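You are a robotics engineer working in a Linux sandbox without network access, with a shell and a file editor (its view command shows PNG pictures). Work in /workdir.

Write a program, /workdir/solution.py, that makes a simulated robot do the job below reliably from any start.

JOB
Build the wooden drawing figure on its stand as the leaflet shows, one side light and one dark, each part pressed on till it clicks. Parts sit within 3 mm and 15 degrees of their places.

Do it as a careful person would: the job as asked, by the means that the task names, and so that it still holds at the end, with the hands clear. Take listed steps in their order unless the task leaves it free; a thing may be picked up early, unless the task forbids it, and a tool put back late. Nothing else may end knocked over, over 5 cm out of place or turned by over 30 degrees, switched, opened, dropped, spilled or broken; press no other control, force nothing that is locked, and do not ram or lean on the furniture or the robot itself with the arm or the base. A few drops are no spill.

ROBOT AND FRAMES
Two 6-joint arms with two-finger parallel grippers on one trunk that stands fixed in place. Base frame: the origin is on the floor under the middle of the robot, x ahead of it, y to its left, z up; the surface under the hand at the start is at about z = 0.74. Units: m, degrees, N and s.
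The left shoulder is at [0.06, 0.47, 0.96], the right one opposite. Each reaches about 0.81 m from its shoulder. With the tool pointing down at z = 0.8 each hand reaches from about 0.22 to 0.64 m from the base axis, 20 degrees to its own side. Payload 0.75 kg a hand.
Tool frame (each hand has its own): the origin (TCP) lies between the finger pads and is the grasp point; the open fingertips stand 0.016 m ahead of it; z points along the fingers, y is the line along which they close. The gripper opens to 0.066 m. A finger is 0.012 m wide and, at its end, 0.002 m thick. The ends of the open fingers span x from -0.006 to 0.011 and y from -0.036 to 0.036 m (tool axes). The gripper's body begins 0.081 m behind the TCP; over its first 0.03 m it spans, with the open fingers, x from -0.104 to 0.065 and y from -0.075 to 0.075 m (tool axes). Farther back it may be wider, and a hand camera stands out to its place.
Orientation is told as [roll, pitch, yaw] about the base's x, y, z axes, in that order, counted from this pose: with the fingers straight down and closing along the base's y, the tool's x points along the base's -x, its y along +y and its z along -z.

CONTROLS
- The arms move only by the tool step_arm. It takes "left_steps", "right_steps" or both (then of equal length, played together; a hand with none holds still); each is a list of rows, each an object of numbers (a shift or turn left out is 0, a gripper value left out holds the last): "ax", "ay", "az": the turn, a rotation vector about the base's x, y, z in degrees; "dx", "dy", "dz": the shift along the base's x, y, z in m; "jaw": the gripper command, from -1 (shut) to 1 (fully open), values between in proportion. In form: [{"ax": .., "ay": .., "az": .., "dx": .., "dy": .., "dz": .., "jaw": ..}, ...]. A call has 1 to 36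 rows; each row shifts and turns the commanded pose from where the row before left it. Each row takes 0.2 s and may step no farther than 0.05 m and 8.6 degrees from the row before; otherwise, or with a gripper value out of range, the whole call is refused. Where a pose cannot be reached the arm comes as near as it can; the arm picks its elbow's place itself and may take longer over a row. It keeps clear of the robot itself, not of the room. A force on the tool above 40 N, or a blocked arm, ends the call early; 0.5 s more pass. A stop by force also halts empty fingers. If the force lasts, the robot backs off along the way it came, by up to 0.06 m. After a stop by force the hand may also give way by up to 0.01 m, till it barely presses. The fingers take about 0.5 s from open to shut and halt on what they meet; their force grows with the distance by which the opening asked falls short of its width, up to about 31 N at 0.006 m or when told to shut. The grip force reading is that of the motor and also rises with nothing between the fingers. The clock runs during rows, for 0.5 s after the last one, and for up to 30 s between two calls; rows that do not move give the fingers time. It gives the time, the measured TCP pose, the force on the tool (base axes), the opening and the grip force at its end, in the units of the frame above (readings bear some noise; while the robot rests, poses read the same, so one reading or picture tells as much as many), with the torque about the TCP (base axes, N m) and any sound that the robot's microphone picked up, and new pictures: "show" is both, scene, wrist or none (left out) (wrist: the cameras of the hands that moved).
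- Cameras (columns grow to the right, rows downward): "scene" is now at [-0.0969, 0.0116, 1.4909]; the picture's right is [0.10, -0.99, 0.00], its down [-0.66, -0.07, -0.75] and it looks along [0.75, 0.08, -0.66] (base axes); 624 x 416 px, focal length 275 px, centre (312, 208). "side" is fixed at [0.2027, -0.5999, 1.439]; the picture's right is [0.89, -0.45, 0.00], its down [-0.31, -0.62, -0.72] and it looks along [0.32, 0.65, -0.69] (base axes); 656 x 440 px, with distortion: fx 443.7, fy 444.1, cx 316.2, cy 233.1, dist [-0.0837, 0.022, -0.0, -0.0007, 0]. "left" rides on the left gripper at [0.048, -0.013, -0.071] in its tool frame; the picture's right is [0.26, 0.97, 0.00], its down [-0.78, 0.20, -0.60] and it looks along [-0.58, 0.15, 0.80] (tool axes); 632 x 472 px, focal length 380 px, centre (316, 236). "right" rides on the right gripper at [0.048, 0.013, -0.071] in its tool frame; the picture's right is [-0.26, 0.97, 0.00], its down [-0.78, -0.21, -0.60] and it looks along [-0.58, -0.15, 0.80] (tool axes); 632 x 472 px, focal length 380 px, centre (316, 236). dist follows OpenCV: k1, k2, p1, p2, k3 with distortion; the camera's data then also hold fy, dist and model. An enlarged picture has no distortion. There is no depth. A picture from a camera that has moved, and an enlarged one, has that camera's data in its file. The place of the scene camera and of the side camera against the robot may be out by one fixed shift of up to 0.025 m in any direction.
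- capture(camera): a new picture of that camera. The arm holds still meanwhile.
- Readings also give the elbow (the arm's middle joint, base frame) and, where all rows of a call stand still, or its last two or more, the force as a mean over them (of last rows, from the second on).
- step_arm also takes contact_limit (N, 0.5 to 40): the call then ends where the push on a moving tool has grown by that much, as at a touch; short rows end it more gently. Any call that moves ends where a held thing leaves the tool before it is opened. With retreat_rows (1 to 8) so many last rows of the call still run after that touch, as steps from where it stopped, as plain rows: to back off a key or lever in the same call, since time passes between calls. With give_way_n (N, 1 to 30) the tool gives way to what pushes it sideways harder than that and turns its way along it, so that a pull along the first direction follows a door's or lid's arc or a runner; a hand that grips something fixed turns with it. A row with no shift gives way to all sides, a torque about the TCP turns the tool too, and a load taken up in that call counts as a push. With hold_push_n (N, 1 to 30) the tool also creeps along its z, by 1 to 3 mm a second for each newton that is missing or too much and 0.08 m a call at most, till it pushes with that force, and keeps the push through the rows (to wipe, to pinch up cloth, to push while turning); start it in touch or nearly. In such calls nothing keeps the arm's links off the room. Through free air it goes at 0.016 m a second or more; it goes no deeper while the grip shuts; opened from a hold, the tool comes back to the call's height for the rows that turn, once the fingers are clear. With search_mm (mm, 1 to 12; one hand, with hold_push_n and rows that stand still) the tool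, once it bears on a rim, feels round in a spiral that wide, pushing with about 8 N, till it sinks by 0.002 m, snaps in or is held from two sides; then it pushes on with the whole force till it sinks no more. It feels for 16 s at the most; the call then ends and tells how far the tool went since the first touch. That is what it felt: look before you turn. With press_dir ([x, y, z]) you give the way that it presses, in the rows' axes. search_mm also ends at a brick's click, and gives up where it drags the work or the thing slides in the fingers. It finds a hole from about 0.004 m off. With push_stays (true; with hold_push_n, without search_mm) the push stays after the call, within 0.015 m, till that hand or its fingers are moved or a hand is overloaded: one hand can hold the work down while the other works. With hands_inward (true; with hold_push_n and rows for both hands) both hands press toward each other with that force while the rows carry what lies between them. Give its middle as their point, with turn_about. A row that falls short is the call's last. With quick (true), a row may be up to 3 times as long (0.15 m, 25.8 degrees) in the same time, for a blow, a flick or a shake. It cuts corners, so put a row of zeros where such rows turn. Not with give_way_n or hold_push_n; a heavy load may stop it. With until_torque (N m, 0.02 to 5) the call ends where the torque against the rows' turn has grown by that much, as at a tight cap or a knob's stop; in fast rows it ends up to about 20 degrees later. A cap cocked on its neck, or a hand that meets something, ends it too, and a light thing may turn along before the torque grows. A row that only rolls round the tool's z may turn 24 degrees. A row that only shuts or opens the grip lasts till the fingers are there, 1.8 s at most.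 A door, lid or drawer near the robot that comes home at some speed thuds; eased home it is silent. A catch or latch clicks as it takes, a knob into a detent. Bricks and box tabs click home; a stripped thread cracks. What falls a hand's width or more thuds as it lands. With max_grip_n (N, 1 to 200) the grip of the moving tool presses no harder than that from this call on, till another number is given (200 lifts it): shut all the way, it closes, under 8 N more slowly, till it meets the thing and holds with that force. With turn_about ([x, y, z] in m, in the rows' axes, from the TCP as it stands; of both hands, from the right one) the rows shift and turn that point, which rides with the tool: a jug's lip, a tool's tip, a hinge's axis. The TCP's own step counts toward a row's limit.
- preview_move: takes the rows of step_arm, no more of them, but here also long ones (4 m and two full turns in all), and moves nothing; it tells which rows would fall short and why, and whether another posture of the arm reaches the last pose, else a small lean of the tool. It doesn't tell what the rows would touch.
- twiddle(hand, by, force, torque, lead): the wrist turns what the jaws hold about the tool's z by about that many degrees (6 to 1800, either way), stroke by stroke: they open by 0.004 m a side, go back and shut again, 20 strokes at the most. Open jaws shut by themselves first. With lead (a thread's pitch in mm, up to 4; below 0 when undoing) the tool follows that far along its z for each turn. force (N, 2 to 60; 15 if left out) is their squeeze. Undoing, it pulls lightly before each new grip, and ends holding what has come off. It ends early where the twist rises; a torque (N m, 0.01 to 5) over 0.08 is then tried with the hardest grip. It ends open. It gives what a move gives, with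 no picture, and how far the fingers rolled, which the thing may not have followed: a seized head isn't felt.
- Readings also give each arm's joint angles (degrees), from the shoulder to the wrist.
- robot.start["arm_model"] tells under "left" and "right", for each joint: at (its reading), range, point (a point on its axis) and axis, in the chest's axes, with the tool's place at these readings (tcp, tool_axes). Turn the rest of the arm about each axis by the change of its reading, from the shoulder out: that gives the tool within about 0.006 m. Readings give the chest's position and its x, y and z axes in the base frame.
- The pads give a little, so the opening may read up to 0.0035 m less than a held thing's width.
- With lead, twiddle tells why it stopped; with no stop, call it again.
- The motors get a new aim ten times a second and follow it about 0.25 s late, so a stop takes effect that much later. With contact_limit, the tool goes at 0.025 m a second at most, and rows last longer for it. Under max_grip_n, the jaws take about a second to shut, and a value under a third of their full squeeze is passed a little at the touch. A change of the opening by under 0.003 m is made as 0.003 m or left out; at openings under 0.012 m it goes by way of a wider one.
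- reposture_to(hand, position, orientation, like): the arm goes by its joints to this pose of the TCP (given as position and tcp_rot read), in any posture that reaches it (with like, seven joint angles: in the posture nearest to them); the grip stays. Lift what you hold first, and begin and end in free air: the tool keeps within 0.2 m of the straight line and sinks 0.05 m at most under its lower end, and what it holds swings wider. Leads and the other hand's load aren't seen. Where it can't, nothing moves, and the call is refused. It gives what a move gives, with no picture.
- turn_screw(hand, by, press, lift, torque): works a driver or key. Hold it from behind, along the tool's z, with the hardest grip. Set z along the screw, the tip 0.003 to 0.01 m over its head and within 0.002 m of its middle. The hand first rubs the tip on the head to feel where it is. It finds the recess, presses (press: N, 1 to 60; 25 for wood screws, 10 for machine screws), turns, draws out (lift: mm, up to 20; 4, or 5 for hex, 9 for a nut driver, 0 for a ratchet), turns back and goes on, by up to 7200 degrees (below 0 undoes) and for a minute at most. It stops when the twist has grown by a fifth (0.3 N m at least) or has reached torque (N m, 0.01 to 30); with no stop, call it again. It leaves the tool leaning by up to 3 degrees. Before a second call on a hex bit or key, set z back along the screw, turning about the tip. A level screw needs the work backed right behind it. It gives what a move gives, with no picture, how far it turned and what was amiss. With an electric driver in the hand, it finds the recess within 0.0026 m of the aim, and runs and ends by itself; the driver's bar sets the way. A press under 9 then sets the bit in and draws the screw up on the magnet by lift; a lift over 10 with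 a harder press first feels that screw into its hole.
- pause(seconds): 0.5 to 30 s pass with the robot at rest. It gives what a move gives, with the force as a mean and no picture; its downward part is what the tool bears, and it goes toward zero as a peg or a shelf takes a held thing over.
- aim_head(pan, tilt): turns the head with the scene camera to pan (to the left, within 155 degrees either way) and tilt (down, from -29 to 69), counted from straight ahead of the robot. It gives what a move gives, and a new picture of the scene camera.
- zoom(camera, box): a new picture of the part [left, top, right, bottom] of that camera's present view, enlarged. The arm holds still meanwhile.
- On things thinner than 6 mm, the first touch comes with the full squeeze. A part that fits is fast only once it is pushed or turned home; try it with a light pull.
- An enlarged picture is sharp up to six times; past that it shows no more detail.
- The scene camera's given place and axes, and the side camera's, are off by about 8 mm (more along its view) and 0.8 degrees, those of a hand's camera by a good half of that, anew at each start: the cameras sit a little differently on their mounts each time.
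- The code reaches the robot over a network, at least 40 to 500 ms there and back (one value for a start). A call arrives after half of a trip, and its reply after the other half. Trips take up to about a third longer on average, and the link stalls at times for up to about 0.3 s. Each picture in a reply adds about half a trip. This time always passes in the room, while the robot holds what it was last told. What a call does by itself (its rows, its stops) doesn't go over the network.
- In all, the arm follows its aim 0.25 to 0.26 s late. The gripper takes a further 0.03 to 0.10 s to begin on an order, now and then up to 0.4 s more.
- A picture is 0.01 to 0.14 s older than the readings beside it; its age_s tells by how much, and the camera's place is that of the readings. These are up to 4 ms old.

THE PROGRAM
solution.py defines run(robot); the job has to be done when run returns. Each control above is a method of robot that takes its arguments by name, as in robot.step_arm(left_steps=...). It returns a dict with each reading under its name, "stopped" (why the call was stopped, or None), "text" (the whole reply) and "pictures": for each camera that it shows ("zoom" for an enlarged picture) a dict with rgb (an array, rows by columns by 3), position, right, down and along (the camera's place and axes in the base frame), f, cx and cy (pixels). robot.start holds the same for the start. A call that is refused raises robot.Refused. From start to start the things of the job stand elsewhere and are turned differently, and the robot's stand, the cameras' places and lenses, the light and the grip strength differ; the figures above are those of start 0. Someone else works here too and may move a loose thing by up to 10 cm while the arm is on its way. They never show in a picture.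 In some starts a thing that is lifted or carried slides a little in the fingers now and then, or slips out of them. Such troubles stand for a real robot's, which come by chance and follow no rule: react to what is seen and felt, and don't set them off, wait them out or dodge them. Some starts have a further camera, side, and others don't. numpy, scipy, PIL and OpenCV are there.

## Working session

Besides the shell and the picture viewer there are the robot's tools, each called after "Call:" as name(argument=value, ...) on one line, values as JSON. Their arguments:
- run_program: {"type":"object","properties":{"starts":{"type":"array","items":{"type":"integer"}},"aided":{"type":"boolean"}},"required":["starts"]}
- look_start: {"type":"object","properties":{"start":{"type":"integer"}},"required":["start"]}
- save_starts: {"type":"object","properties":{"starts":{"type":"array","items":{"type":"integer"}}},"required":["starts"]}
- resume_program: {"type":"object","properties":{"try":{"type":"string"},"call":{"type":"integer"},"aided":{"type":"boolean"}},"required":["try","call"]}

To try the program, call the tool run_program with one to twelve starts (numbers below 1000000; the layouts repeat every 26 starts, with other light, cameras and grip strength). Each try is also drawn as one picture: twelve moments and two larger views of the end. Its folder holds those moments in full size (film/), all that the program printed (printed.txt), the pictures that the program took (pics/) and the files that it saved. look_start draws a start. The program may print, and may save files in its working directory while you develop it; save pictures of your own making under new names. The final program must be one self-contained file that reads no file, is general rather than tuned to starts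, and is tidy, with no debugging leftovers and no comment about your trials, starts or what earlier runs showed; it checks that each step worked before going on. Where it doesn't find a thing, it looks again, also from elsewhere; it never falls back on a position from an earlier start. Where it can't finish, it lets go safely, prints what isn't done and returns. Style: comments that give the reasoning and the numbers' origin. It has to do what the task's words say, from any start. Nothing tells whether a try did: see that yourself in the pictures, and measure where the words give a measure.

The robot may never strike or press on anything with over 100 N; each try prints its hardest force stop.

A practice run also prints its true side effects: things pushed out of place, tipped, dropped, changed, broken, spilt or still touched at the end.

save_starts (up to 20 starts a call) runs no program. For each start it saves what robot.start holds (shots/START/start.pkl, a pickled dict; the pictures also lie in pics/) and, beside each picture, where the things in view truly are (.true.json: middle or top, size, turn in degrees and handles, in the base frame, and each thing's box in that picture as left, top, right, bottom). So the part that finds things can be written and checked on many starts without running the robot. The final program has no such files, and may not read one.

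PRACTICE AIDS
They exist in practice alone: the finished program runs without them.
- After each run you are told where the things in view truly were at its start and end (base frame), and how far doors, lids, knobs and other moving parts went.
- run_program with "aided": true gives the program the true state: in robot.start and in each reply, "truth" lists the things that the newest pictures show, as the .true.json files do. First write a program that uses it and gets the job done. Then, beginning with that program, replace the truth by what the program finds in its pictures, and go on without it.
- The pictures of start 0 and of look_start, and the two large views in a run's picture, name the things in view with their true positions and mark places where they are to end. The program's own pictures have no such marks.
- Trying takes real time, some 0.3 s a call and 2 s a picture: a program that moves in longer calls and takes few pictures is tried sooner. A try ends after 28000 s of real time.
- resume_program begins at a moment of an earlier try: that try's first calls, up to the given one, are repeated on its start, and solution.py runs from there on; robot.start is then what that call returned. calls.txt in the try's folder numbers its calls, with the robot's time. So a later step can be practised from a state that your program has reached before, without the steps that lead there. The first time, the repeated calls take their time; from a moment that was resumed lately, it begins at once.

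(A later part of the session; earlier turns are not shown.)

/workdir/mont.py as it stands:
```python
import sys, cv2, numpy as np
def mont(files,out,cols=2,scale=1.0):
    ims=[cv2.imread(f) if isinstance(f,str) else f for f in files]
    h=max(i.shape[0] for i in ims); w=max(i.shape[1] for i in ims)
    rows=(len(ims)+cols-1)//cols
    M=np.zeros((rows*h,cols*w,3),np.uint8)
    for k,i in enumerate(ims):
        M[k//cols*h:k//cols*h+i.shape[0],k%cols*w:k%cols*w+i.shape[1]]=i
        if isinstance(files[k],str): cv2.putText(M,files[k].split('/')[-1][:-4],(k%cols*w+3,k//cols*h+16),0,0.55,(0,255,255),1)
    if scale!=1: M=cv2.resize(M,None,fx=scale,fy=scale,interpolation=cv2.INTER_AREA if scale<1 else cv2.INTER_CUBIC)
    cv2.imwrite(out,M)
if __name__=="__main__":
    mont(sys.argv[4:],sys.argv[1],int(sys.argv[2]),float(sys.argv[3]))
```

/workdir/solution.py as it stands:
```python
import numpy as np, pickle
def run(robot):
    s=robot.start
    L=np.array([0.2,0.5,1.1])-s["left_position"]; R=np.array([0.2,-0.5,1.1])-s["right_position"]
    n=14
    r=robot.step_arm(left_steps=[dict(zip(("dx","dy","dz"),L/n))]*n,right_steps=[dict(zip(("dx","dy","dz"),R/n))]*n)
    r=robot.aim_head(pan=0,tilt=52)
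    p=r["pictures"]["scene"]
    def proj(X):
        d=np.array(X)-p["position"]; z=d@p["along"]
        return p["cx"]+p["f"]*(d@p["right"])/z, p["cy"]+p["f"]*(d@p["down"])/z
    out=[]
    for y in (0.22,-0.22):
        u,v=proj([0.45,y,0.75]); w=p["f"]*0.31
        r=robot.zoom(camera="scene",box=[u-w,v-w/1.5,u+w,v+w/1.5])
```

Call:
run_program(starts=[2,5,7,10,11,12,14,16])

```text
start 2: the program ran to its end; ended at 7 s after 4 calls; force stops 0; side effects: none; picture: runs/004_start2/film.png
truly, at the start (base frame, m): weighted figure stand middle [0.629, -0.102, 0.828], turned 177.0 degrees; light foot middle [0.39, 0.455, 0.749], turned -170.0 degrees; light shin middle [0.446, 0.364, 0.757], turned -5.0 degrees; light thigh middle [0.507, 0.345, 0.759], turned -89.0 degrees; dark foot middle [0.482, -0.113, 0.758], turned 69.0 degrees; dark shin middle [0.401, -0.077, 0.757], turned 83.0 degrees; dark thigh middle [0.545, 0.057, 0.759], turned -28.0 degrees; hips middle [0.644, 0.125, 0.755], turned 175.0 degrees; chest middle [0.404, 0.115, 0.764], turned 106.0 degrees; head middle [0.577, 0.34, 0.772], turned -90.0 degrees; light upper arm middle [0.667, 0.22, 0.748], turned 22.0 degrees; light forearm middle [0.665, 0.354, 0.746], turned 176.0 degrees; light hand middle [0.62, 0.389, 0.753], turned -95.0 degrees; dark upper arm middle [0.498, 0.093, 0.757], turned -70.0 degrees; dark forearm middle [0.467, -0.027, 0.755], turned 53.0 degrees; dark hand middle [0.44, -0.237, 0.746], turned 123.0 degrees
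truly, at the end (base frame, m): weighted figure stand middle [0.629, -0.102, 0.828], turned 177.0 degrees; light foot middle [0.39, 0.455, 0.749], turned -170.0 degrees; light shin middle [0.446, 0.364, 0.757], turned -5.0 degrees; light thigh middle [0.507, 0.345, 0.759], turned -89.0 degrees; dark foot middle [0.482, -0.113, 0.758], turned 69.0 degrees; dark shin middle [0.401, -0.077, 0.757], turned 83.0 degrees; dark thigh middle [0.545, 0.057, 0.759], turned -28.0 degrees; hips middle [0.644, 0.125, 0.755], turned 175.0 degrees; chest middle [0.404, 0.115, 0.764], turned 106.0 degrees; head middle [0.577, 0.34, 0.772], turned -90.0 degrees; light upper arm middle [0.667, 0.22, 0.748], turned 22.0 degrees; light forearm middle [0.665, 0.354, 0.746], turned 176.0 degrees; light hand middle [0.62, 0.389, 0.753], turned -95.0 degrees; dark upper arm middle [0.498, 0.093, 0.757], turned -70.0 degrees; dark forearm middle [0.467, -0.027, 0.755], turned 53.0 degrees; dark hand middle [0.44, -0.237, 0.746], turned 123.0 degrees

start 5: the program ran to its end; ended at 7 s after 4 calls; force stops 0; side effects: none; picture: runs/004_start5/film.png
truly, at the start (base frame, m): weighted figure stand middle [0.359, 0.017, 0.83], turned 177.0 degrees; light foot middle [0.294, -0.111, 0.749], turned 126.0 degrees; light shin middle [0.399, 0.166, 0.757], turned -158.0 degrees; light thigh middle [0.276, 0.239, 0.75], turned -141.0 degrees; dark foot middle [0.444, -0.184, 0.758], turned -163.0 degrees; dark shin middle [0.347, -0.25, 0.757], turned -150.0 degrees; dark thigh middle [0.49, -0.236, 0.759], turned 105.0 degrees; hips middle [0.606, -0.04, 0.755], turned -171.0 degrees; chest middle [0.58, -0.161, 0.759], turned 62.0 degrees; head middle [0.527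, 0.19, 0.772], turned -90.0 degrees; light upper arm middle [0.544, 0.056, 0.757], turned 115.0 degrees; light forearm middle [0.402, 0.268, 0.755], turned 99.0 degrees; light hand middle [0.614, 0.179, 0.746], turned -70.0 degrees; dark upper arm middle [0.422, -0.119, 0.757], turned 180.0 degrees; dark forearm middle [0.381, -0.071, 0.755], turned -142.0 degrees; dark hand middle [0.518, -0.121, 0.755], turned -72.0 degrees
truly, at the end (base frame, m): weighted figure stand middle [0.359, 0.017, 0.83], turned 177.0 degrees; light foot middle [0.294, -0.111, 0.749], turned 126.0 degrees; light shin middle [0.399, 0.166, 0.757], turned -158.0 degrees; light thigh middle [0.276, 0.239, 0.75], turned -141.0 degrees; dark foot middle [0.444, -0.184, 0.758], turned -163.0 degrees; dark shin middle [0.347, -0.25, 0.757], turned -150.0 degrees; dark thigh middle [0.49, -0.236, 0.759], turned 105.0 degrees; hips middle [0.606, -0.04, 0.755], turned -171.0 degrees; chest middle [0.58, -0.161, 0.759], turned 62.0 degrees; head middle [0.527, 0.19, 0.772], turned -90.0 degrees; light upper arm middle [0.544, 0.056, 0.757], turned 115.0 degrees; light forearm middle [0.402, 0.268, 0.755], turned 99.0 degrees; light hand middle [0.614, 0.179, 0.746], turned -70.0 degrees; dark upper arm middle [0.422, -0.119, 0.757], turned 180.0 degrees; dark forearm middle [0.381, -0.071, 0.755], turned -142.0 degrees; dark hand middle [0.518, -0.121, 0.755], turned -72.0 degrees

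start 7: the program ran to its end; ended at 5 s after 4 calls; force stops 0; side effects: none; picture: runs/004_start7/film.png
truly, at the start (base frame, m): weighted figure stand middle [0.462, -0.08, 0.83], turned -90.0 degrees; light foot middle [0.595, -0.125, 0.749], turned -37.0 degrees; light shin middle [0.44, 0.14, 0.757], turned -41.0 degrees; light thigh middle [0.344, 0.2, 0.759], turned 99.0 degrees; dark foot middle [0.34, -0.303, 0.758], turned 46.0 degrees; dark shin middle [0.457, -0.318, 0.757], turned -88.0 degrees; dark thigh middle [0.624, -0.265, 0.75], turned -148.0 degrees; hips middle [0.555, -0.022, 0.764], turned -96.0 degrees; chest middle [0.326, -0.438, 0.755], turned 173.0 degrees; head middle [0.527, 0.14, 0.772], turned -90.0 degrees; light upper arm middle [0.274, -0.191, 0.748], turned 173.0 degrees; light forearm middle [0.52, 0.19, 0.755], turned -11.0 degrees; light hand middle [0.606, 0.147, 0.746], turned -54.0 degrees; dark upper arm middle [0.464, -0.209, 0.757], turned 180.0 degrees; dark forearm middle [0.396, -0.306, 0.755], turned 60.0 degrees; dark hand middle [0.491, -0.348, 0.755], turned 151.0 degrees
truly, at the end (base frame, m): weighted figure stand middle [0.462, -0.08, 0.83], turned -90.0 degrees; light foot middle [0.595, -0.125, 0.749], turned -37.0 degrees; light shin middle [0.44, 0.14, 0.757], turned -41.0 degrees; light thigh middle [0.344, 0.2, 0.759], turned 99.0 degrees; dark foot middle [0.34, -0.303, 0.758], turned 46.0 degrees; dark shin middle [0.457, -0.318, 0.757], turned -88.0 degrees; dark thigh middle [0.624, -0.265, 0.75], turned -148.0 degrees; hips middle [0.555, -0.022, 0.764], turned -96.0 degrees; chest middle [0.326, -0.438, 0.755], turned 173.0 degrees; head middle [0.527,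 0.14, 0.772], turned -90.0 degrees; light upper arm middle [0.274, -0.191, 0.748], turned 173.0 degrees; light forearm middle [0.52, 0.19, 0.755], turned -11.0 degrees; light hand middle [0.606, 0.147, 0.746], turned -54.0 degrees; dark upper arm middle [0.464, -0.209, 0.757], turned 180.0 degrees; dark forearm middle [0.396, -0.306, 0.755], turned 60.0 degrees; dark hand middle [0.491, -0.348, 0.755], turned 151.0 degrees

start 10: the program ran to its end; ended at 5 s after 4 calls; force stops 0; side effects: none; picture: runs/004_start10/film.png
truly, at the start (base frame, m): weighted figure stand middle [0.585, 0.028, 0.827], turned 15.0 degrees; light foot middle [0.415, 0.4, 0.749], turned -49.0 degrees; light shin middle [0.275, 0.245, 0.749], turned 123.0 degrees; light thigh middle [0.537, 0.332, 0.759], turned 11.0 degrees; dark foot middle [0.353, -0.069, 0.758], turned 89.0 degrees; dark shin middle [0.412, -0.173, 0.757], turned -53.0 degrees; dark thigh middle [0.445, -0.287, 0.75], turned -87.0 degrees; hips middle [0.584, 0.144, 0.757], turned 165.0 degrees; chest middle [0.562, -0.097, 0.763], turned 90.0 degrees; head middle [0.527, 0.29, 0.772], turned -90.0 degrees; light upper arm middle [0.352, 0.197, 0.757], turned -16.0 degrees; light forearm middle [0.617, 0.236, 0.746], turned 152.0 degrees; light hand middle [0.574, 0.21, 0.748], turned -164.0 degrees; dark upper arm middle [0.352, 0.026, 0.757], turned -28.0 degrees; dark forearm middle [0.342, -0.017, 0.755], turned 50.0 degrees; dark hand middle [0.485, -0.103, 0.755], turned 72.0 degrees
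truly, at the end (base frame, m): weighted figure stand middle [0.585, 0.028, 0.827], turned 15.0 degrees; light foot middle [0.415, 0.4, 0.749], turned -49.0 degrees; light shin middle [0.275, 0.245, 0.749], turned 123.0 degrees; light thigh middle [0.537, 0.332, 0.759], turned 11.0 degrees; dark foot middle [0.353, -0.069, 0.758], turned 89.0 degrees; dark shin middle [0.412, -0.173, 0.757], turned -53.0 degrees; dark thigh middle [0.445, -0.287, 0.75], turned -87.0 degrees; hips middle [0.584, 0.144, 0.757], turned 165.0 degrees; chest middle [0.562, -0.097, 0.763], turned 90.0 degrees; head middle [0.527, 0.29, 0.772], turned -90.0 degrees; light upper arm middle [0.352, 0.197, 0.757], turned -16.0 degrees; light forearm middle [0.617, 0.236, 0.746], turned 152.0 degrees; light hand middle [0.574, 0.21, 0.748], turned -164.0 degrees; dark upper arm middle [0.352, 0.026, 0.757], turned -28.0 degrees; dark forearm middle [0.342, -0.017, 0.755], turned 50.0 degrees; dark hand middle [0.485, -0.103, 0.755], turned 72.0 degrees

start 11: the program ran to its end; ended at 5 s after 4 calls; force stops 0; side effects: none; picture: runs/004_start11/film.png
truly, at the start (base frame, m): weighted figure stand middle [0.33, 0.176, 0.826], turned 160.0 degrees; light foot middle [0.63, 0.046, 0.753], turned 2.0 degrees; light shin middle [0.381, 0.303, 0.757], turned -138.0 degrees; light thigh middle [0.516, 0.337, 0.759], turned 176.0 degrees; dark foot middle [0.394, 0.011, 0.758], turned 13.0 degrees; dark shin middle [0.461, -0.155, 0.757], turned 168.0 degrees; dark thigh middle [0.473, -0.229, 0.759], turned -73.0 degrees; hips middle [0.636, 0.132, 0.756], turned 33.0 degrees; chest middle [0.612, -0.041, 0.764], turned 76.0 degrees; head middle [0.577,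 0.289, 0.772], turned -89.0 degrees; light upper arm middle [0.466, 0.171, 0.757], turned -117.0 degrees; light forearm middle [0.477, 0.386, 0.746], turned 84.0 degrees; light hand middle [0.653, 0.234, 0.746], turned 129.0 degrees; dark upper arm middle [0.389, -0.142, 0.757], turned 176.0 degrees; dark forearm middle [0.481, -0.078, 0.755], turned -139.0 degrees; dark hand middle [0.538, -0.196, 0.755], turned 148.0 degrees
truly, at the end (base frame, m): weighted figure stand middle [0.33, 0.176, 0.826], turned 160.0 degrees; light foot middle [0.63, 0.046, 0.753], turned 2.0 degrees; light shin middle [0.381, 0.303, 0.757], turned -138.0 degrees; light thigh middle [0.516, 0.337, 0.759], turned 176.0 degrees; dark foot middle [0.394, 0.011, 0.758], turned 13.0 degrees; dark shin middle [0.461, -0.155, 0.757], turned 168.0 degrees; dark thigh middle [0.473, -0.229, 0.759], turned -73.0 degrees; hips middle [0.636, 0.132, 0.756], turned 33.0 degrees; chest middle [0.612, -0.041, 0.764], turned 76.0 degrees; head middle [0.577, 0.289, 0.772], turned -89.0 degrees; light upper arm middle [0.466, 0.171, 0.757], turned -117.0 degrees; light forearm middle [0.477, 0.386, 0.746], turned 84.0 degrees; light hand middle [0.653, 0.234, 0.746], turned 129.0 degrees; dark upper arm middle [0.389, -0.142, 0.757], turned 176.0 degrees; dark forearm middle [0.481, -0.078, 0.755], turned -139.0 degrees; dark hand middle [0.538, -0.196, 0.755], turned 148.0 degrees

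start 12: the program ran to its end; ended at 5 s after 4 calls; force stops 0; side effects: none; picture: runs/004_start12/film.png
truly, at the start (base frame, m): weighted figure stand middle [0.602, 0.108, 0.826], turned -3.0 degrees; light foot middle [0.343, 0.15, 0.758], turned -75.0 degrees; light shin middle [0.326, 0.327, 0.748], turned 141.0 degrees; light thigh middle [0.454, 0.45, 0.75], turned -127.0 degrees; dark foot middle [0.468, 0.033, 0.758], turned -82.0 degrees; dark shin middle [0.396, 0.089, 0.757], turned -65.0 degrees; dark thigh middle [0.414, 0.204, 0.759], turned 53.0 degrees; hips middle [0.485, 0.141, 0.764], turned -176.0 degrees; chest middle [0.502, -0.065, 0.764], turned -166.0 degrees; head middle [0.556, 0.333, 0.772], turned -96.0 degrees; light upper arm middle [0.48, 0.459, 0.748], turned 46.0 degrees; light forearm middle [0.482, 0.247, 0.755], turned -91.0 degrees; light hand middle [0.537, 0.422, 0.747], turned 82.0 degrees; dark upper arm middle [0.359, 0.098, 0.757], turned -23.0 degrees; dark forearm middle [0.342, 0.049, 0.755], turned -87.0 degrees; dark hand middle [0.307, -0.16, 0.754], turned 168.0 degrees
truly, at the end (base frame, m): weighted figure stand middle [0.602, 0.108, 0.826], turned -3.0 degrees; light foot middle [0.343, 0.15, 0.758], turned -75.0 degrees; light shin middle [0.326, 0.327, 0.748], turned 141.0 degrees; light thigh middle [0.454, 0.45, 0.75], turned -127.0 degrees; dark foot middle [0.468, 0.033, 0.758], turned -82.0 degrees; dark shin middle [0.396, 0.089, 0.757], turned -65.0 degrees; dark thigh middle [0.414, 0.204, 0.759], turned 53.0 degrees; hips middle [0.485, 0.141, 0.764], turned -176.0 degrees; chest middle [0.502, -0.065, 0.764], turned -166.0 degrees; head middle [0.556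, 0.333, 0.772], turned -96.0 degrees; light upper arm middle [0.48, 0.459, 0.748], turned 46.0 degrees; light forearm middle [0.482, 0.247, 0.755], turned -91.0 degrees; light hand middle [0.537, 0.422, 0.747], turned 82.0 degrees; dark upper arm middle [0.359, 0.098, 0.757], turned -23.0 degrees; dark forearm middle [0.342, 0.049, 0.755], turned -87.0 degrees; dark hand middle [0.307, -0.16, 0.754], turned 168.0 degrees

start 14: the program ran to its end; ended at 6 s after 4 calls; force stops 0; side effects: none; picture: runs/004_start14/film.png
truly, at the start (base frame, m): weighted figure stand middle [0.332, -0.039, 0.826], turned -41.0 degrees; light foot middle [0.553, -0.033, 0.758], turned -166.0 degrees; light shin middle [0.395, 0.111, 0.757], turned -118.0 degrees; light thigh middle [0.332, 0.236, 0.75], turned 78.0 degrees; dark foot middle [0.412, -0.241, 0.758], turned -55.0 degrees; dark shin middle [0.461, -0.161, 0.757], turned -102.0 degrees; dark thigh middle [0.601, -0.249, 0.759], turned -147.0 degrees; hips middle [0.608, -0.179, 0.764], turned -66.0 degrees; chest middle [0.331, -0.192, 0.755], turned -91.0 degrees; head middle [0.577, 0.19, 0.772], turned -90.0 degrees; light upper arm middle [0.517, 0.082, 0.757], turned -174.0 degrees; light forearm middle [0.644, 0.199, 0.746], turned 2.0 degrees; light hand middle [0.383, 0.223, 0.755], turned -144.0 degrees; dark upper arm middle [0.468, -0.229, 0.757], turned 117.0 degrees; dark forearm middle [0.455, -0.108, 0.755], turned 153.0 degrees; dark hand middle [0.455, -0.352, 0.746], turned -47.0 degrees
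truly, at the end (base frame, m): weighted figure stand middle [0.332, -0.039, 0.826], turned -41.0 degrees; light foot middle [0.553, -0.033, 0.758], turned -166.0 degrees; light shin middle [0.395, 0.111, 0.757], turned -118.0 degrees; light thigh middle [0.332, 0.236, 0.75], turned 78.0 degrees; dark foot middle [0.412, -0.241, 0.758], turned -55.0 degrees; dark shin middle [0.461, -0.161, 0.757], turned -102.0 degrees; dark thigh middle [0.601, -0.249, 0.759], turned -147.0 degrees; hips middle [0.608, -0.179, 0.764], turned -66.0 degrees; chest middle [0.331, -0.192, 0.755], turned -91.0 degrees; head middle [0.577, 0.19, 0.772], turned -90.0 degrees; light upper arm middle [0.517, 0.082, 0.757], turned -174.0 degrees; light forearm middle [0.644, 0.199, 0.746], turned 2.0 degrees; light hand middle [0.383, 0.223, 0.755], turned -144.0 degrees; dark upper arm middle [0.468, -0.229, 0.757], turned 117.0 degrees; dark forearm middle [0.455, -0.108, 0.755], turned 153.0 degrees; dark hand middle [0.455, -0.352, 0.746], turned -47.0 degrees

start 16: the program ran to its end; ended at 5 s after 4 calls; force stops 0; side effects: none; picture: runs/004_start16/film.png
truly, at the start (base frame, m): weighted figure stand middle [0.461, 0.027, 0.83], turned -95.0 degrees; light foot middle [0.59, 0.042, 0.749], turned 13.0 degrees; light shin middle [0.42, 0.231, 0.757], turned 115.0 degrees; light thigh middle [0.382, 0.318, 0.759], turned 79.0 degrees; dark foot middle [0.347, -0.043, 0.758], turned -140.0 degrees; dark shin middle [0.357, -0.161, 0.757], turned 99.0 degrees; dark thigh middle [0.347, -0.244, 0.759], turned 50.0 degrees; hips middle [0.311, 0.098, 0.759], turned -165.0 degrees; chest middle [0.547, -0.128, 0.763], turned -97.0 degrees; head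 middle [0.545, 0.241, 0.772], turned -95.0 degrees; light upper arm middle [0.423, 0.352, 0.748], turned 117.0 degrees; light forearm middle [0.574, 0.305, 0.755], turned 36.0 degrees; light hand middle [0.532, 0.312, 0.755], turned -100.0 degrees; dark upper arm middle [0.439, -0.081, 0.777], turned -95.0 degrees; dark forearm middle [0.401, -0.073, 0.755], turned 0.0 degrees; dark hand middle [0.486, -0.231, 0.755], turned 140.0 degrees
truly, at the end (base frame, m): weighted figure stand middle [0.461, 0.027, 0.83], turned -95.0 degrees; light foot middle [0.59, 0.042, 0.749], turned 13.0 degrees; light shin middle [0.42, 0.231, 0.757], turned 115.0 degrees; light thigh middle [0.382, 0.318, 0.759], turned 79.0 degrees; dark foot middle [0.347, -0.043, 0.758], turned -140.0 degrees; dark shin middle [0.357, -0.161, 0.757], turned 99.0 degrees; dark thigh middle [0.347, -0.244, 0.759], turned 50.0 degrees; hips middle [0.311, 0.098, 0.759], turned -165.0 degrees; chest middle [0.547, -0.128, 0.763], turned -97.0 degrees; head middle [0.545, 0.241, 0.772], turned -95.0 degrees; light upper arm middle [0.423, 0.352, 0.748], turned 117.0 degrees; light forearm middle [0.574, 0.305, 0.755], turned 36.0 degrees; light hand middle [0.532, 0.312, 0.755], turned -100.0 degrees; dark upper arm middle [0.439, -0.081, 0.777], turned -95.0 degrees; dark forearm middle [0.401, -0.073, 0.755], turned 0.0 degrees; dark hand middle [0.486, -0.231, 0.755], turned 140.0 degrees
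```

```bash
cd /workdir; python3 mont.py v/a.png 2 1.1 runs/004_start{2,11,12,14}/pics/*zoom.png;  python3 mont.py v/b.png 2 1.1 runs/004_start{5,7,10,16}/pics/*zoom.png
```

```text
(no output)
```

View /workdir/v/a.png

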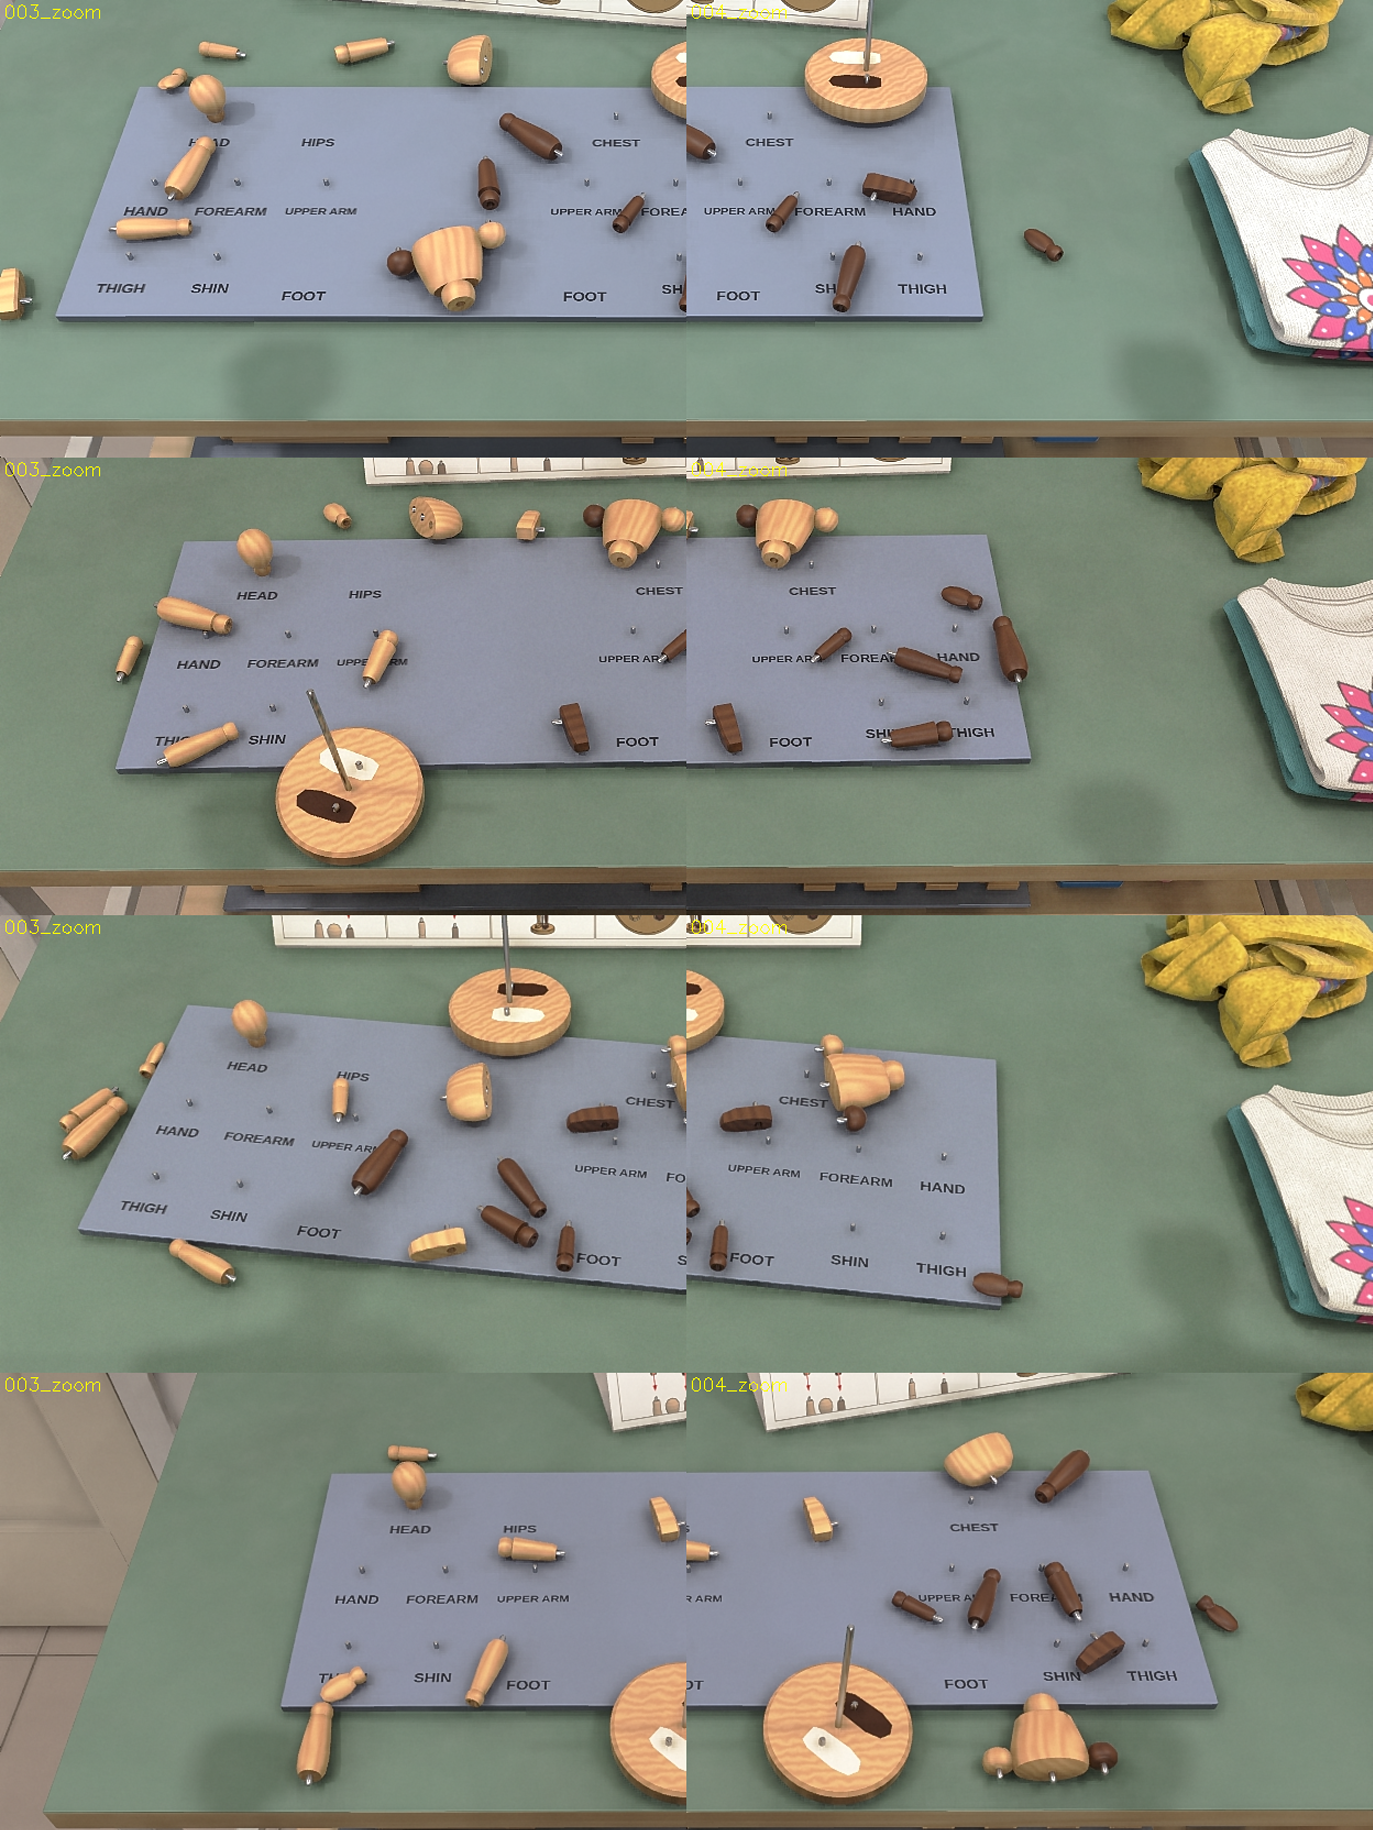

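View /workdir/v/b.png

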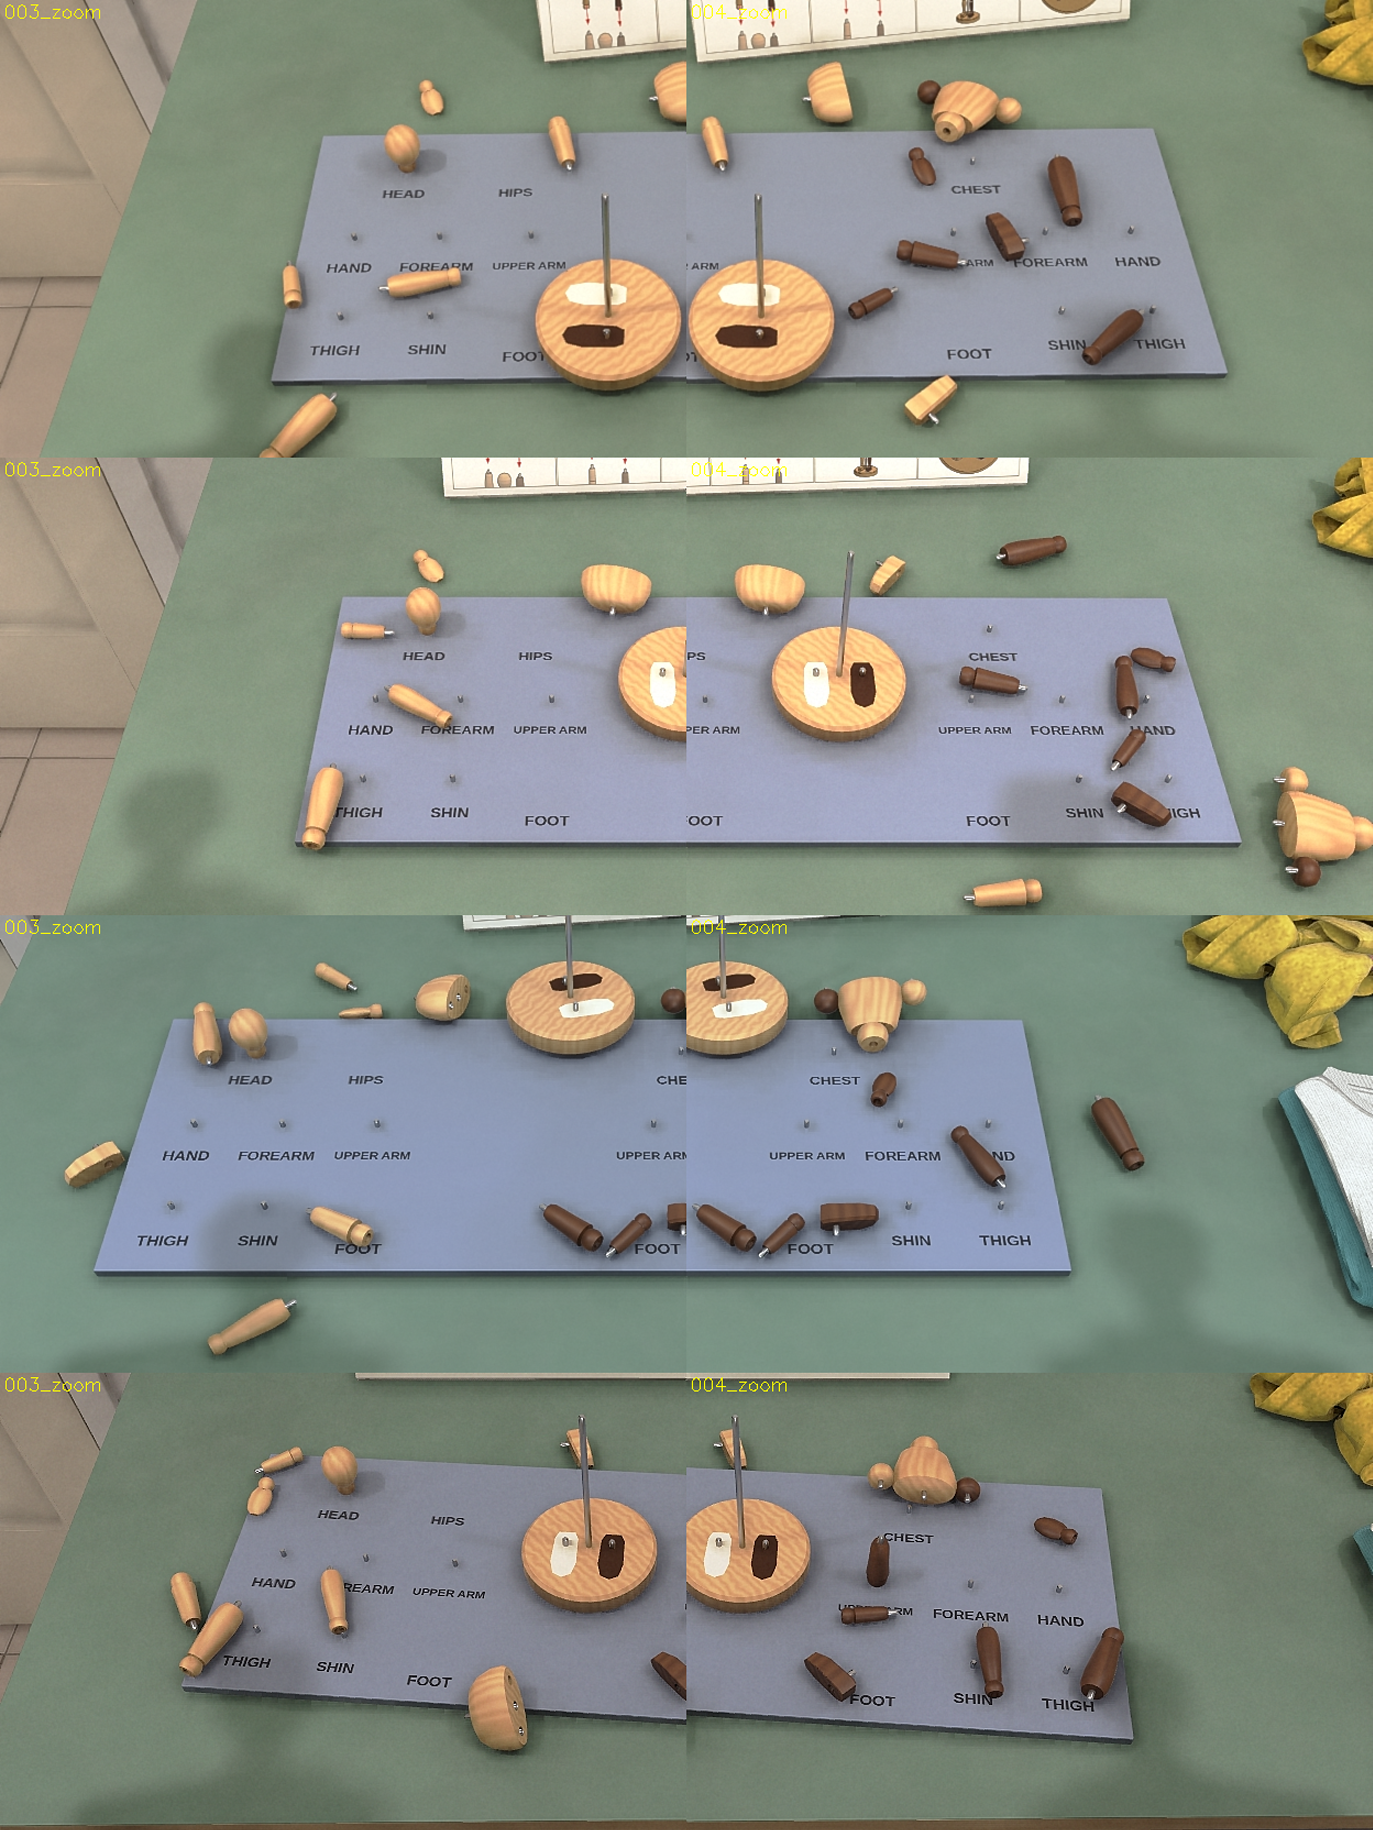

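```bash
cd /workdir; ls -la --time-style=full-iso runs/004_start*/film.png runs/004_start*/pics/003_zoom.png runs/004_start*/solution.py | awk '{print $7,$9}' | sort; python3 - <<'EOF'
import pickle
for s in (0,1,5,13):
    d=pickle.load(open(f'shots/{s}/start.pkl','rb'))
    m=d['arm_model']['left']; print(m['at'],m['point'],m['tcp'])
EOF
which gcc g++ cc; pip list 2>/dev/null | head -50
```

```text
00:00:00.000000000 runs/004_start10/film.png
00:00:00.000000000 runs/004_start10/pics/003_zoom.png
00:00:00.000000000 runs/004_start11/film.png
00:00:00.000000000 runs/004_start11/pics/003_zoom.png
00:00:00.000000000 runs/004_start12/film.png
00:00:00.000000000 runs/004_start12/pics/003_zoom.png
00:00:00.000000000 runs/004_start14/film.png
00:00:00.000000000 runs/004_start14/pics/003_zoom.png
00:00:00.000000000 runs/004_start16/film.png
00:00:00.000000000 runs/004_start16/pics/003_zoom.png
00:00:00.000000000 runs/004_start2/film.png
00:00:00.000000000 runs/004_start2/pics/003_zoom.png
00:00:00.000000000 runs/004_start5/film.png
00:00:00.000000000 runs/004_start5/pics/003_zoom.png
00:00:00.000000000 runs/004_start7/film.png
00:00:00.000000000 runs/004_start7/pics/003_zoom.png
11:20:00.774652371 runs/004_start12/solution.py
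11:20:01.473120581 runs/004_start11/solution.py
11:20:02.707362903 runs/004_start7/solution.py
11:20:02.937073639 runs/004_start5/solution.py
11:20:28.748511673 runs/004_start10/solution.py
11:20:31.270341836 runs/004_start16/solution.py
11:20:32.410606402 runs/004_start2/solution.py
11:20:34.085698474 runs/004_start14/solution.py
[50.96, 11.89, 0.0, 77.89, 0.07, 91.48, 50.67] [[0.06, 0.47, -0.048], [0.06, 0.47, 0.0], [0.06, 0.47, 0.0], [0.1356, 0.3767, 0.2813], [0.2616, 0.2214, 0.2821], [0.3246, 0.1437, 0.2825], [0.323, 0.1454, 0.1778]] [0.3217, 0.147, 0.0828]
[40.53, 7.59, 0.0, 89.17, -0.02, 84.51, 40.29] [[0.06, 0.47, -0.048], [0.06, 0.47, 0.0], [0.06, 0.47, 0.0], [0.135, 0.4059, 0.2895], [0.2859, 0.2768, 0.266], [0.3614, 0.2123, 0.2542], [0.3597, 0.2138, 0.1495]] [0.3582, 0.2152, 0.0546]
[51.15, 13.22, 0.0, 85.05, -0.01, 82.94, 50.95] [[0.06, 0.47, -0.048], [0.06, 0.47, 0.0], [0.06, 0.47, 0.0], [0.1394, 0.3714, 0.2784], [0.2636, 0.2173, 0.2497], [0.3256, 0.1402, 0.2353], [0.3243, 0.142, 0.1306]] [0.3231, 0.1436, 0.0356]
[21.61, 15.6, 0.0, 82.07, 0.01, 83.57, 21.49] [[0.06, 0.47, -0.048], [0.06, 0.47, 0.0], [0.06, 0.47, 0.0], [0.1883, 0.4192, 0.2729], [0.3726, 0.3461, 0.2463], [0.4647, 0.3096, 0.2329], [0.4626, 0.3105, 0.1282]] [0.4608, 0.3112, 0.0332]which: no gcc in (/usr/local/sbin:/usr/local/bin:/usr/sbin:/usr/bin:/sbin:/bin)
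which: no g++ in (/usr/local/sbin:/usr/local/bin:/usr/sbin:/usr/bin:/sbin:/bin)
which: no cc in (/usr/local/sbin:/usr/local/bin:/usr/sbin:/usr/bin:/sbin:/bin)
```

Call:
save_starts(starts=[26,27,28,29,30,31,32,33,34,35,36,37,38,39,40,41,42,43,44,45])

```text
shots/26: start.pkl, pics/000_scene.true.json, pics/000_right.true.json, pics/000_left.true.json, pics/000_side.true.json
shots/27: start.pkl, pics/000_scene.true.json, pics/000_right.true.json, pics/000_left.true.json, pics/000_side.true.json
shots/28: start.pkl, pics/000_scene.true.json, pics/000_right.true.json, pics/000_left.true.json, pics/000_side.true.json
shots/29: start.pkl, pics/000_scene.true.json, pics/000_right.true.json, pics/000_left.true.json, pics/000_side.true.json
shots/30: start.pkl, pics/000_scene.true.json, pics/000_right.true.json, pics/000_left.true.json, pics/000_side.true.json
shots/31: start.pkl, pics/000_scene.true.json, pics/000_right.true.json, pics/000_left.true.json, pics/000_side.true.json
shots/32: start.pkl, pics/000_scene.true.json, pics/000_right.true.json, pics/000_left.true.json, pics/000_side.true.json
shots/33: start.pkl, pics/000_scene.true.json, pics/000_right.true.json, pics/000_left.true.json, pics/000_side.true.json
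shots/34: start.pkl, pics/000_scene.true.json, pics/000_right.true.json, pics/000_left.true.json, pics/000_side.true.json
shots/35: start.pkl, pics/000_scene.true.json, pics/000_right.true.json, pics/000_left.true.json, pics/000_side.true.json
shots/36: start.pkl, pics/000_scene.true.json, pics/000_right.true.json, pics/000_left.true.json, pics/000_side.true.json
shots/37: start.pkl, pics/000_scene.true.json, pics/000_right.true.json, pics/000_left.true.json, pics/000_side.true.json
shots/38: start.pkl, pics/000_scene.true.json, pics/000_right.true.json, pics/000_left.true.json, pics/000_side.true.json
shots/39: start.pkl, pics/000_scene.true.json, pics/000_right.true.json, pics/000_left.true.json, pics/000_side.true.json
shots/40: start.pkl, pics/000_scene.true.json, pics/000_right.true.json, pics/000_left.true.json, pics/000_side.true.json
shots/41: start.pkl, pics/000_scene.true.json, pics/000_right.true.json, pics/000_left.true.json, pics/000_side.true.json
shots/42: start.pkl, pics/000_scene.true.json, pics/000_right.true.json, pics/000_left.true.json, pics/000_side.true.json
shots/43: start.pkl, pics/000_scene.true.json, pics/000_right.true.json, pics/000_left.true.json, pics/000_side.true.json
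shots/44: start.pkl, pics/000_scene.true.json, pics/000_right.true.json, pics/000_left.true.json, pics/000_side.true.json
shots/45: start.pkl, pics/000_scene.true.json, pics/000_right.true.json, pics/000_left.true.json, pics/000_side.true.json
```

```bash
cd /workdir; python3 - <<'EOF'
import json,glob,pickle,numpy as np
def tr(s):
    th={}
    for f in glob.glob(f'shots/{s}/pics/*.true.json'):
        for t in json.load(open(f))['things']: th[t['name']]=t
    return th
for s in range(20):
    a,b=tr(s),tr(s+26)
    d=pickle.load(open(f'shots/{s+26}/start.pkl','rb'))
    print(s,max(np.abs(np.array(a[k]['centre'])-b[k]['centre']).max() for k in a if k in b).round(4),list(d['pictures']),d['pictures']['scene']['f'],d['pictures']['left']['f'])
EOF
cat > kin.py <<'EOF'
import numpy as np
from scipy.spatial.transform import Rotation as Rot
def rv(v): return Rot.from_rotvec(v).as_matrix()
def logr(R): return Rot.from_matrix(R).as_rotvec()
R0=np.diag([-1.,1,-1])
def rpy(a): return Rot.from_euler('xyz',a,degrees=True).as_matrix()@R0
EOF
python3 - <<'EOF'
import pickle,numpy as np,sys
sys.path.insert(0,'/workdir')
from kin import *
np.set_printoptions(precision=4,suppress=True)
for s in (0,1,5,13):
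  d=pickle.load(open(f'/workdir/shots/{s}/start.pkl','rb'))
  for h in('left','right'):
    m=d['arm_model'][h]; P=np.array(m['point']); A=np.array(m['axis']); q=np.radians(m['at'])
    tcp=np.array(m['tcp']); T=np.array(m['tool_axes']).T
    # undo the joints from the wrist in
    for j in (6,5,4,3,1,0):
        R=rv(-A[j]/np.linalg.norm(A[j])*q[j]); c=P[j].copy()
        P[j+1:]=(P[j+1:]-c)@R.T+c; A[j+1:]=A[j+1:]@R.T; tcp=R@(tcp-c)+c; T=R@T
    if s==0: print(h,P,A,tcp,T,sep='\n')
    R=rpy(d[h+'_tcp_rot']); p=d['pictures'][h]
    print(h,R.T@(p['position']-d[h+'_position']),(R.T@np.c_[p['right'],p['down'],p['along']]).T.ravel())
EOF
```

```text
0 0.001 ['scene', 'right', 'left', 'side'] 302.8 379.6
1 0.0 ['scene', 'right', 'left', 'side'] 314.1 379.6
2 0.001 ['scene', 'right', 'left', 'side'] 238.0 379.6
3 0.0 ['scene', 'right', 'left', 'side'] 276.1 379.6
4 0.001 ['scene', 'right', 'left', 'side'] 251.7 379.6
5 0.0 ['scene', 'right', 'left', 'side'] 311.1 379.6
6 0.0 ['scene', 'right', 'left', 'side'] 310.0 379.6
7 0.001 ['scene', 'right', 'left', 'side'] 300.1 379.6
8 0.0 ['scene', 'right', 'left', 'side'] 253.6 379.6
9 0.0 ['scene', 'right', 'left', 'side'] 239.9 379.6
10 0.0 ['scene', 'right', 'left', 'side'] 246.4 379.6
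11 0.001 ['scene', 'right', 'left', 'side'] 244.8 379.6
12 0.0 ['scene', 'right', 'left', 'side'] 310.0 379.6
13 0.001 ['scene', 'right', 'left', 'side'] 303.8 379.6
14 0.001 ['scene', 'right', 'left', 'side'] 232.6 379.6
15 0.0 ['scene', 'right', 'left', 'side'] 269.2 379.6
16 0.001 ['scene', 'right', 'left', 'side'] 276.2 379.6
17 0.0 ['scene', 'right', 'left', 'side'] 263.1 379.6
18 0.0 ['scene', 'right', 'left', 'side'] 297.9 379.6
19 0.001 ['scene', 'right', 'left', 'side'] 273.9 379.6
left
[[ 0.06    0.47   -0.048 ]
 [ 0.06    0.47    0.    ]
 [ 0.06    0.47    0.    ]
 [ 0.1196  0.47    0.3   ]
 [ 0.1195  0.47    0.5   ]
 [ 0.1195  0.47    0.6   ]
 [ 0.1195  0.4699  0.7048]]
[[ 0.      0.     -1.    ]
 [-0.      1.      0.    ]
 [ 0.      0.      0.    ]
 [-0.      1.      0.    ]
 [ 0.0001  0.     -1.    ]
 [ 0.      1.     -0.    ]
 [ 0.     -0.0001 -1.    ]]
[0.1194 0.47   0.7998]
[[ 1.      0.0009 -0.0008]
 [-0.0009  1.     -0.    ]
 [ 0.0008 -0.      1.    ]]
left [ 0.0475 -0.0131 -0.071 ] [ 0.256   0.9667 -0.0014 -0.7757  0.2045 -0.5971 -0.5768  0.1539  0.8022]
right
[[ 0.06   -0.47   -0.0481]
 [ 0.06   -0.47    0.    ]
 [ 0.06   -0.47    0.    ]
 [ 0.1195 -0.47    0.3   ]
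 [ 0.1195 -0.47    0.5   ]
 [ 0.1195 -0.4699  0.6   ]
 [ 0.1195 -0.47    0.7048]]
[[ 0.      0.      1.    ]
 [ 0.0001  1.      0.    ]
 [ 0.      0.      0.    ]
 [ 0.0001  1.      0.    ]
 [-0.      0.      1.    ]
 [ 0.0001  1.     -0.0001]
 [-0.0001 -0.      1.    ]]
[ 0.1194 -0.47    0.7998]
[[ 1.     -0.0007 -0.0008]
 [ 0.0007  1.     -0.    ]
 [ 0.0008 -0.      1.    ]]
right [ 0.0483  0.0127 -0.0715] [-0.2551  0.9669 -0.0011 -0.7751 -0.2052 -0.5975 -0.578  -0.1515  0.8019]
left [ 0.0483 -0.0123 -0.071 ] [ 0.2558  0.9667 -0.0006 -0.775   0.2047 -0.5978 -0.5779  0.1534  0.8016]
right [ 0.0477  0.0125 -0.0715] [-0.2566  0.9665 -0.001  -0.7748 -0.2065 -0.5975 -0.5778 -0.1526  0.8019]
left [ 0.0486 -0.0127 -0.0709] [ 0.2557  0.9668  0.0001 -0.7764  0.2055 -0.5959 -0.5761  0.1523  0.8031]
right [ 0.048   0.0131 -0.0716] [-0.2563  0.9665  0.0018 -0.7764 -0.2048 -0.596  -0.5758 -0.1543  0.803 ]
left [ 0.048  -0.0126 -0.0711] [ 0.2566  0.9666  0.0002 -0.7757  0.206  -0.5965 -0.5765  0.153   0.8027]
right [ 0.0477  0.0125 -0.0713] [-0.2566  0.9665  0.0017 -0.7755 -0.2049 -0.5972 -0.5768 -0.1545  0.802 ]
```

```bash
cd /workdir; cat > kin.py <<'EOF'
import numpy as np, pickle, time
from scipy.spatial.transform import Rotation as Rot
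np.set_printoptions(precision=4,suppress=True,linewidth=200)
def rv(v): return Rot.from_rotvec(v).as_matrix()
def logr(R): return Rot.from_matrix(R).as_rotvec()
R0=np.diag([-1.,1,-1])
def rpy(a): return Rot.from_euler('xyz',a,degrees=True).as_matrix()@R0
def Rz(a): return rv([0,0,a])
def Ry(a): return rv([0,a,0])
def Rx(a): return rv([a,0,0])
SH={'left':np.array([.06,.47,.96]),'right':np.array([.06,-.47,.96])}
SG={'left':-1,'right':1}
def fk(h,q):
    s=SG[h]; R=Rz(s*q[0])@Ry(q[1]); p=SH[h]+R@[.0595,0,.3]; R=R@Ry(q[2]); p=p+R@[0,0,.3]
    R=R@Rz(s*q[3])@Ry(q[4])@Rz(s*q[5]); return p+R@[0,0,.1998],R
def tool(az,pitch,roll=0):
    "tool pointing at azimuth az, pitch below the level, degrees"
    return Rz(np.radians(az))@Ry(np.radians(90+pitch))@Rz(np.radians(roll))
def pose(r,h): return np.array(r[h+'_position']),rpy(r[h+'_tcp_rot'])
def rows(p0,R0_,p1,R1,v=0.03,w=6,jaw=None):
    d=p1-p0; a=np.degrees(logr(R1@R0_.T)); n=max(1,int(np.ceil(max(np.linalg.norm(d)/v,np.linalg.norm(a)/w))))
    row=dict(zip(('dx','dy','dz','ax','ay','az'),map(float,np.r_[d,a]/n)))
    if jaw is not None: row['jaw']=jaw
    return [row]*n
class Rec:
    def __init__(s,robot): s.r=robot; s.log=[('start',{},robot.start)]; s.last=robot.start
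    def __getattr__(s,n):
        def f(**k):
            r=getattr(s.r,n)(**k); s.log.append((n,k,r))
            if 'left_position' in r: s.last=r
            return r
        return f
    def save(s): pickle.dump(s.log,open('log.pkl','wb'))
    def go(s,h,p,R,v=0.03,w=6,jaw=None,**k):
        rr=rows(*pose(s.last,h),np.array(p,float),R,v,w,jaw)
        while rr: r=s.step_arm(**{h+'_steps':rr[:36]},**k); rr=rr[36:]
        return r
def proj(p,X):
    d=np.array(X)-p["position"]; z=d@p["along"]
    return np.stack([p["cx"]+p["f"]*(d@p["right"])/z, p["cy"]+p["f"]*(d@p["down"])/z],-1)
EOF
cat > e1.py <<'EOF'
def run(robot):
    b=Rec(robot); h='left'
    def st(**k):
        p0,R=pose(b.last,h); t0=b.last['time_s']
        n=k.pop('n',1); kw=k.pop('kw',{})
        r=b.step_arm(left_steps=[k]*n,**kw); p,R1=pose(r,h)
        print(k,n,'->',np.round((p-p0)*1000,1),np.round(np.degrees(logr(R1@R.T)),1),r['left_force'],r['left_joint angles'],round(r['time_s']-t0,1))
    b.go('right',[.2,-.45,1.1],tool(0,90))
    tp=np.array([.42,.06,.92]); TR=tool(-70,35)
    r=b.go(h,tp,TR); print(r['text'])
    p,R=pose(r,h); print(p-tp,np.degrees(logr(R@TR.T)))
    t=time.time()
    for i in range(3): st()
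    st(n=5)
    for ax in ('dx','dy','dz'):
        for i in range(6): st(**{ax:0.001})
        for i in range(8): st(**{ax:-0.001})
        st(**{ax:0.005}); st(**{ax:-0.005}); st(**{ax:0.01}); st(**{ax:-0.01})
    print('real',time.time()-t)
    b.save()
EOF
cat kin.py e1.py > solution.py
```

```text
(no output)
```

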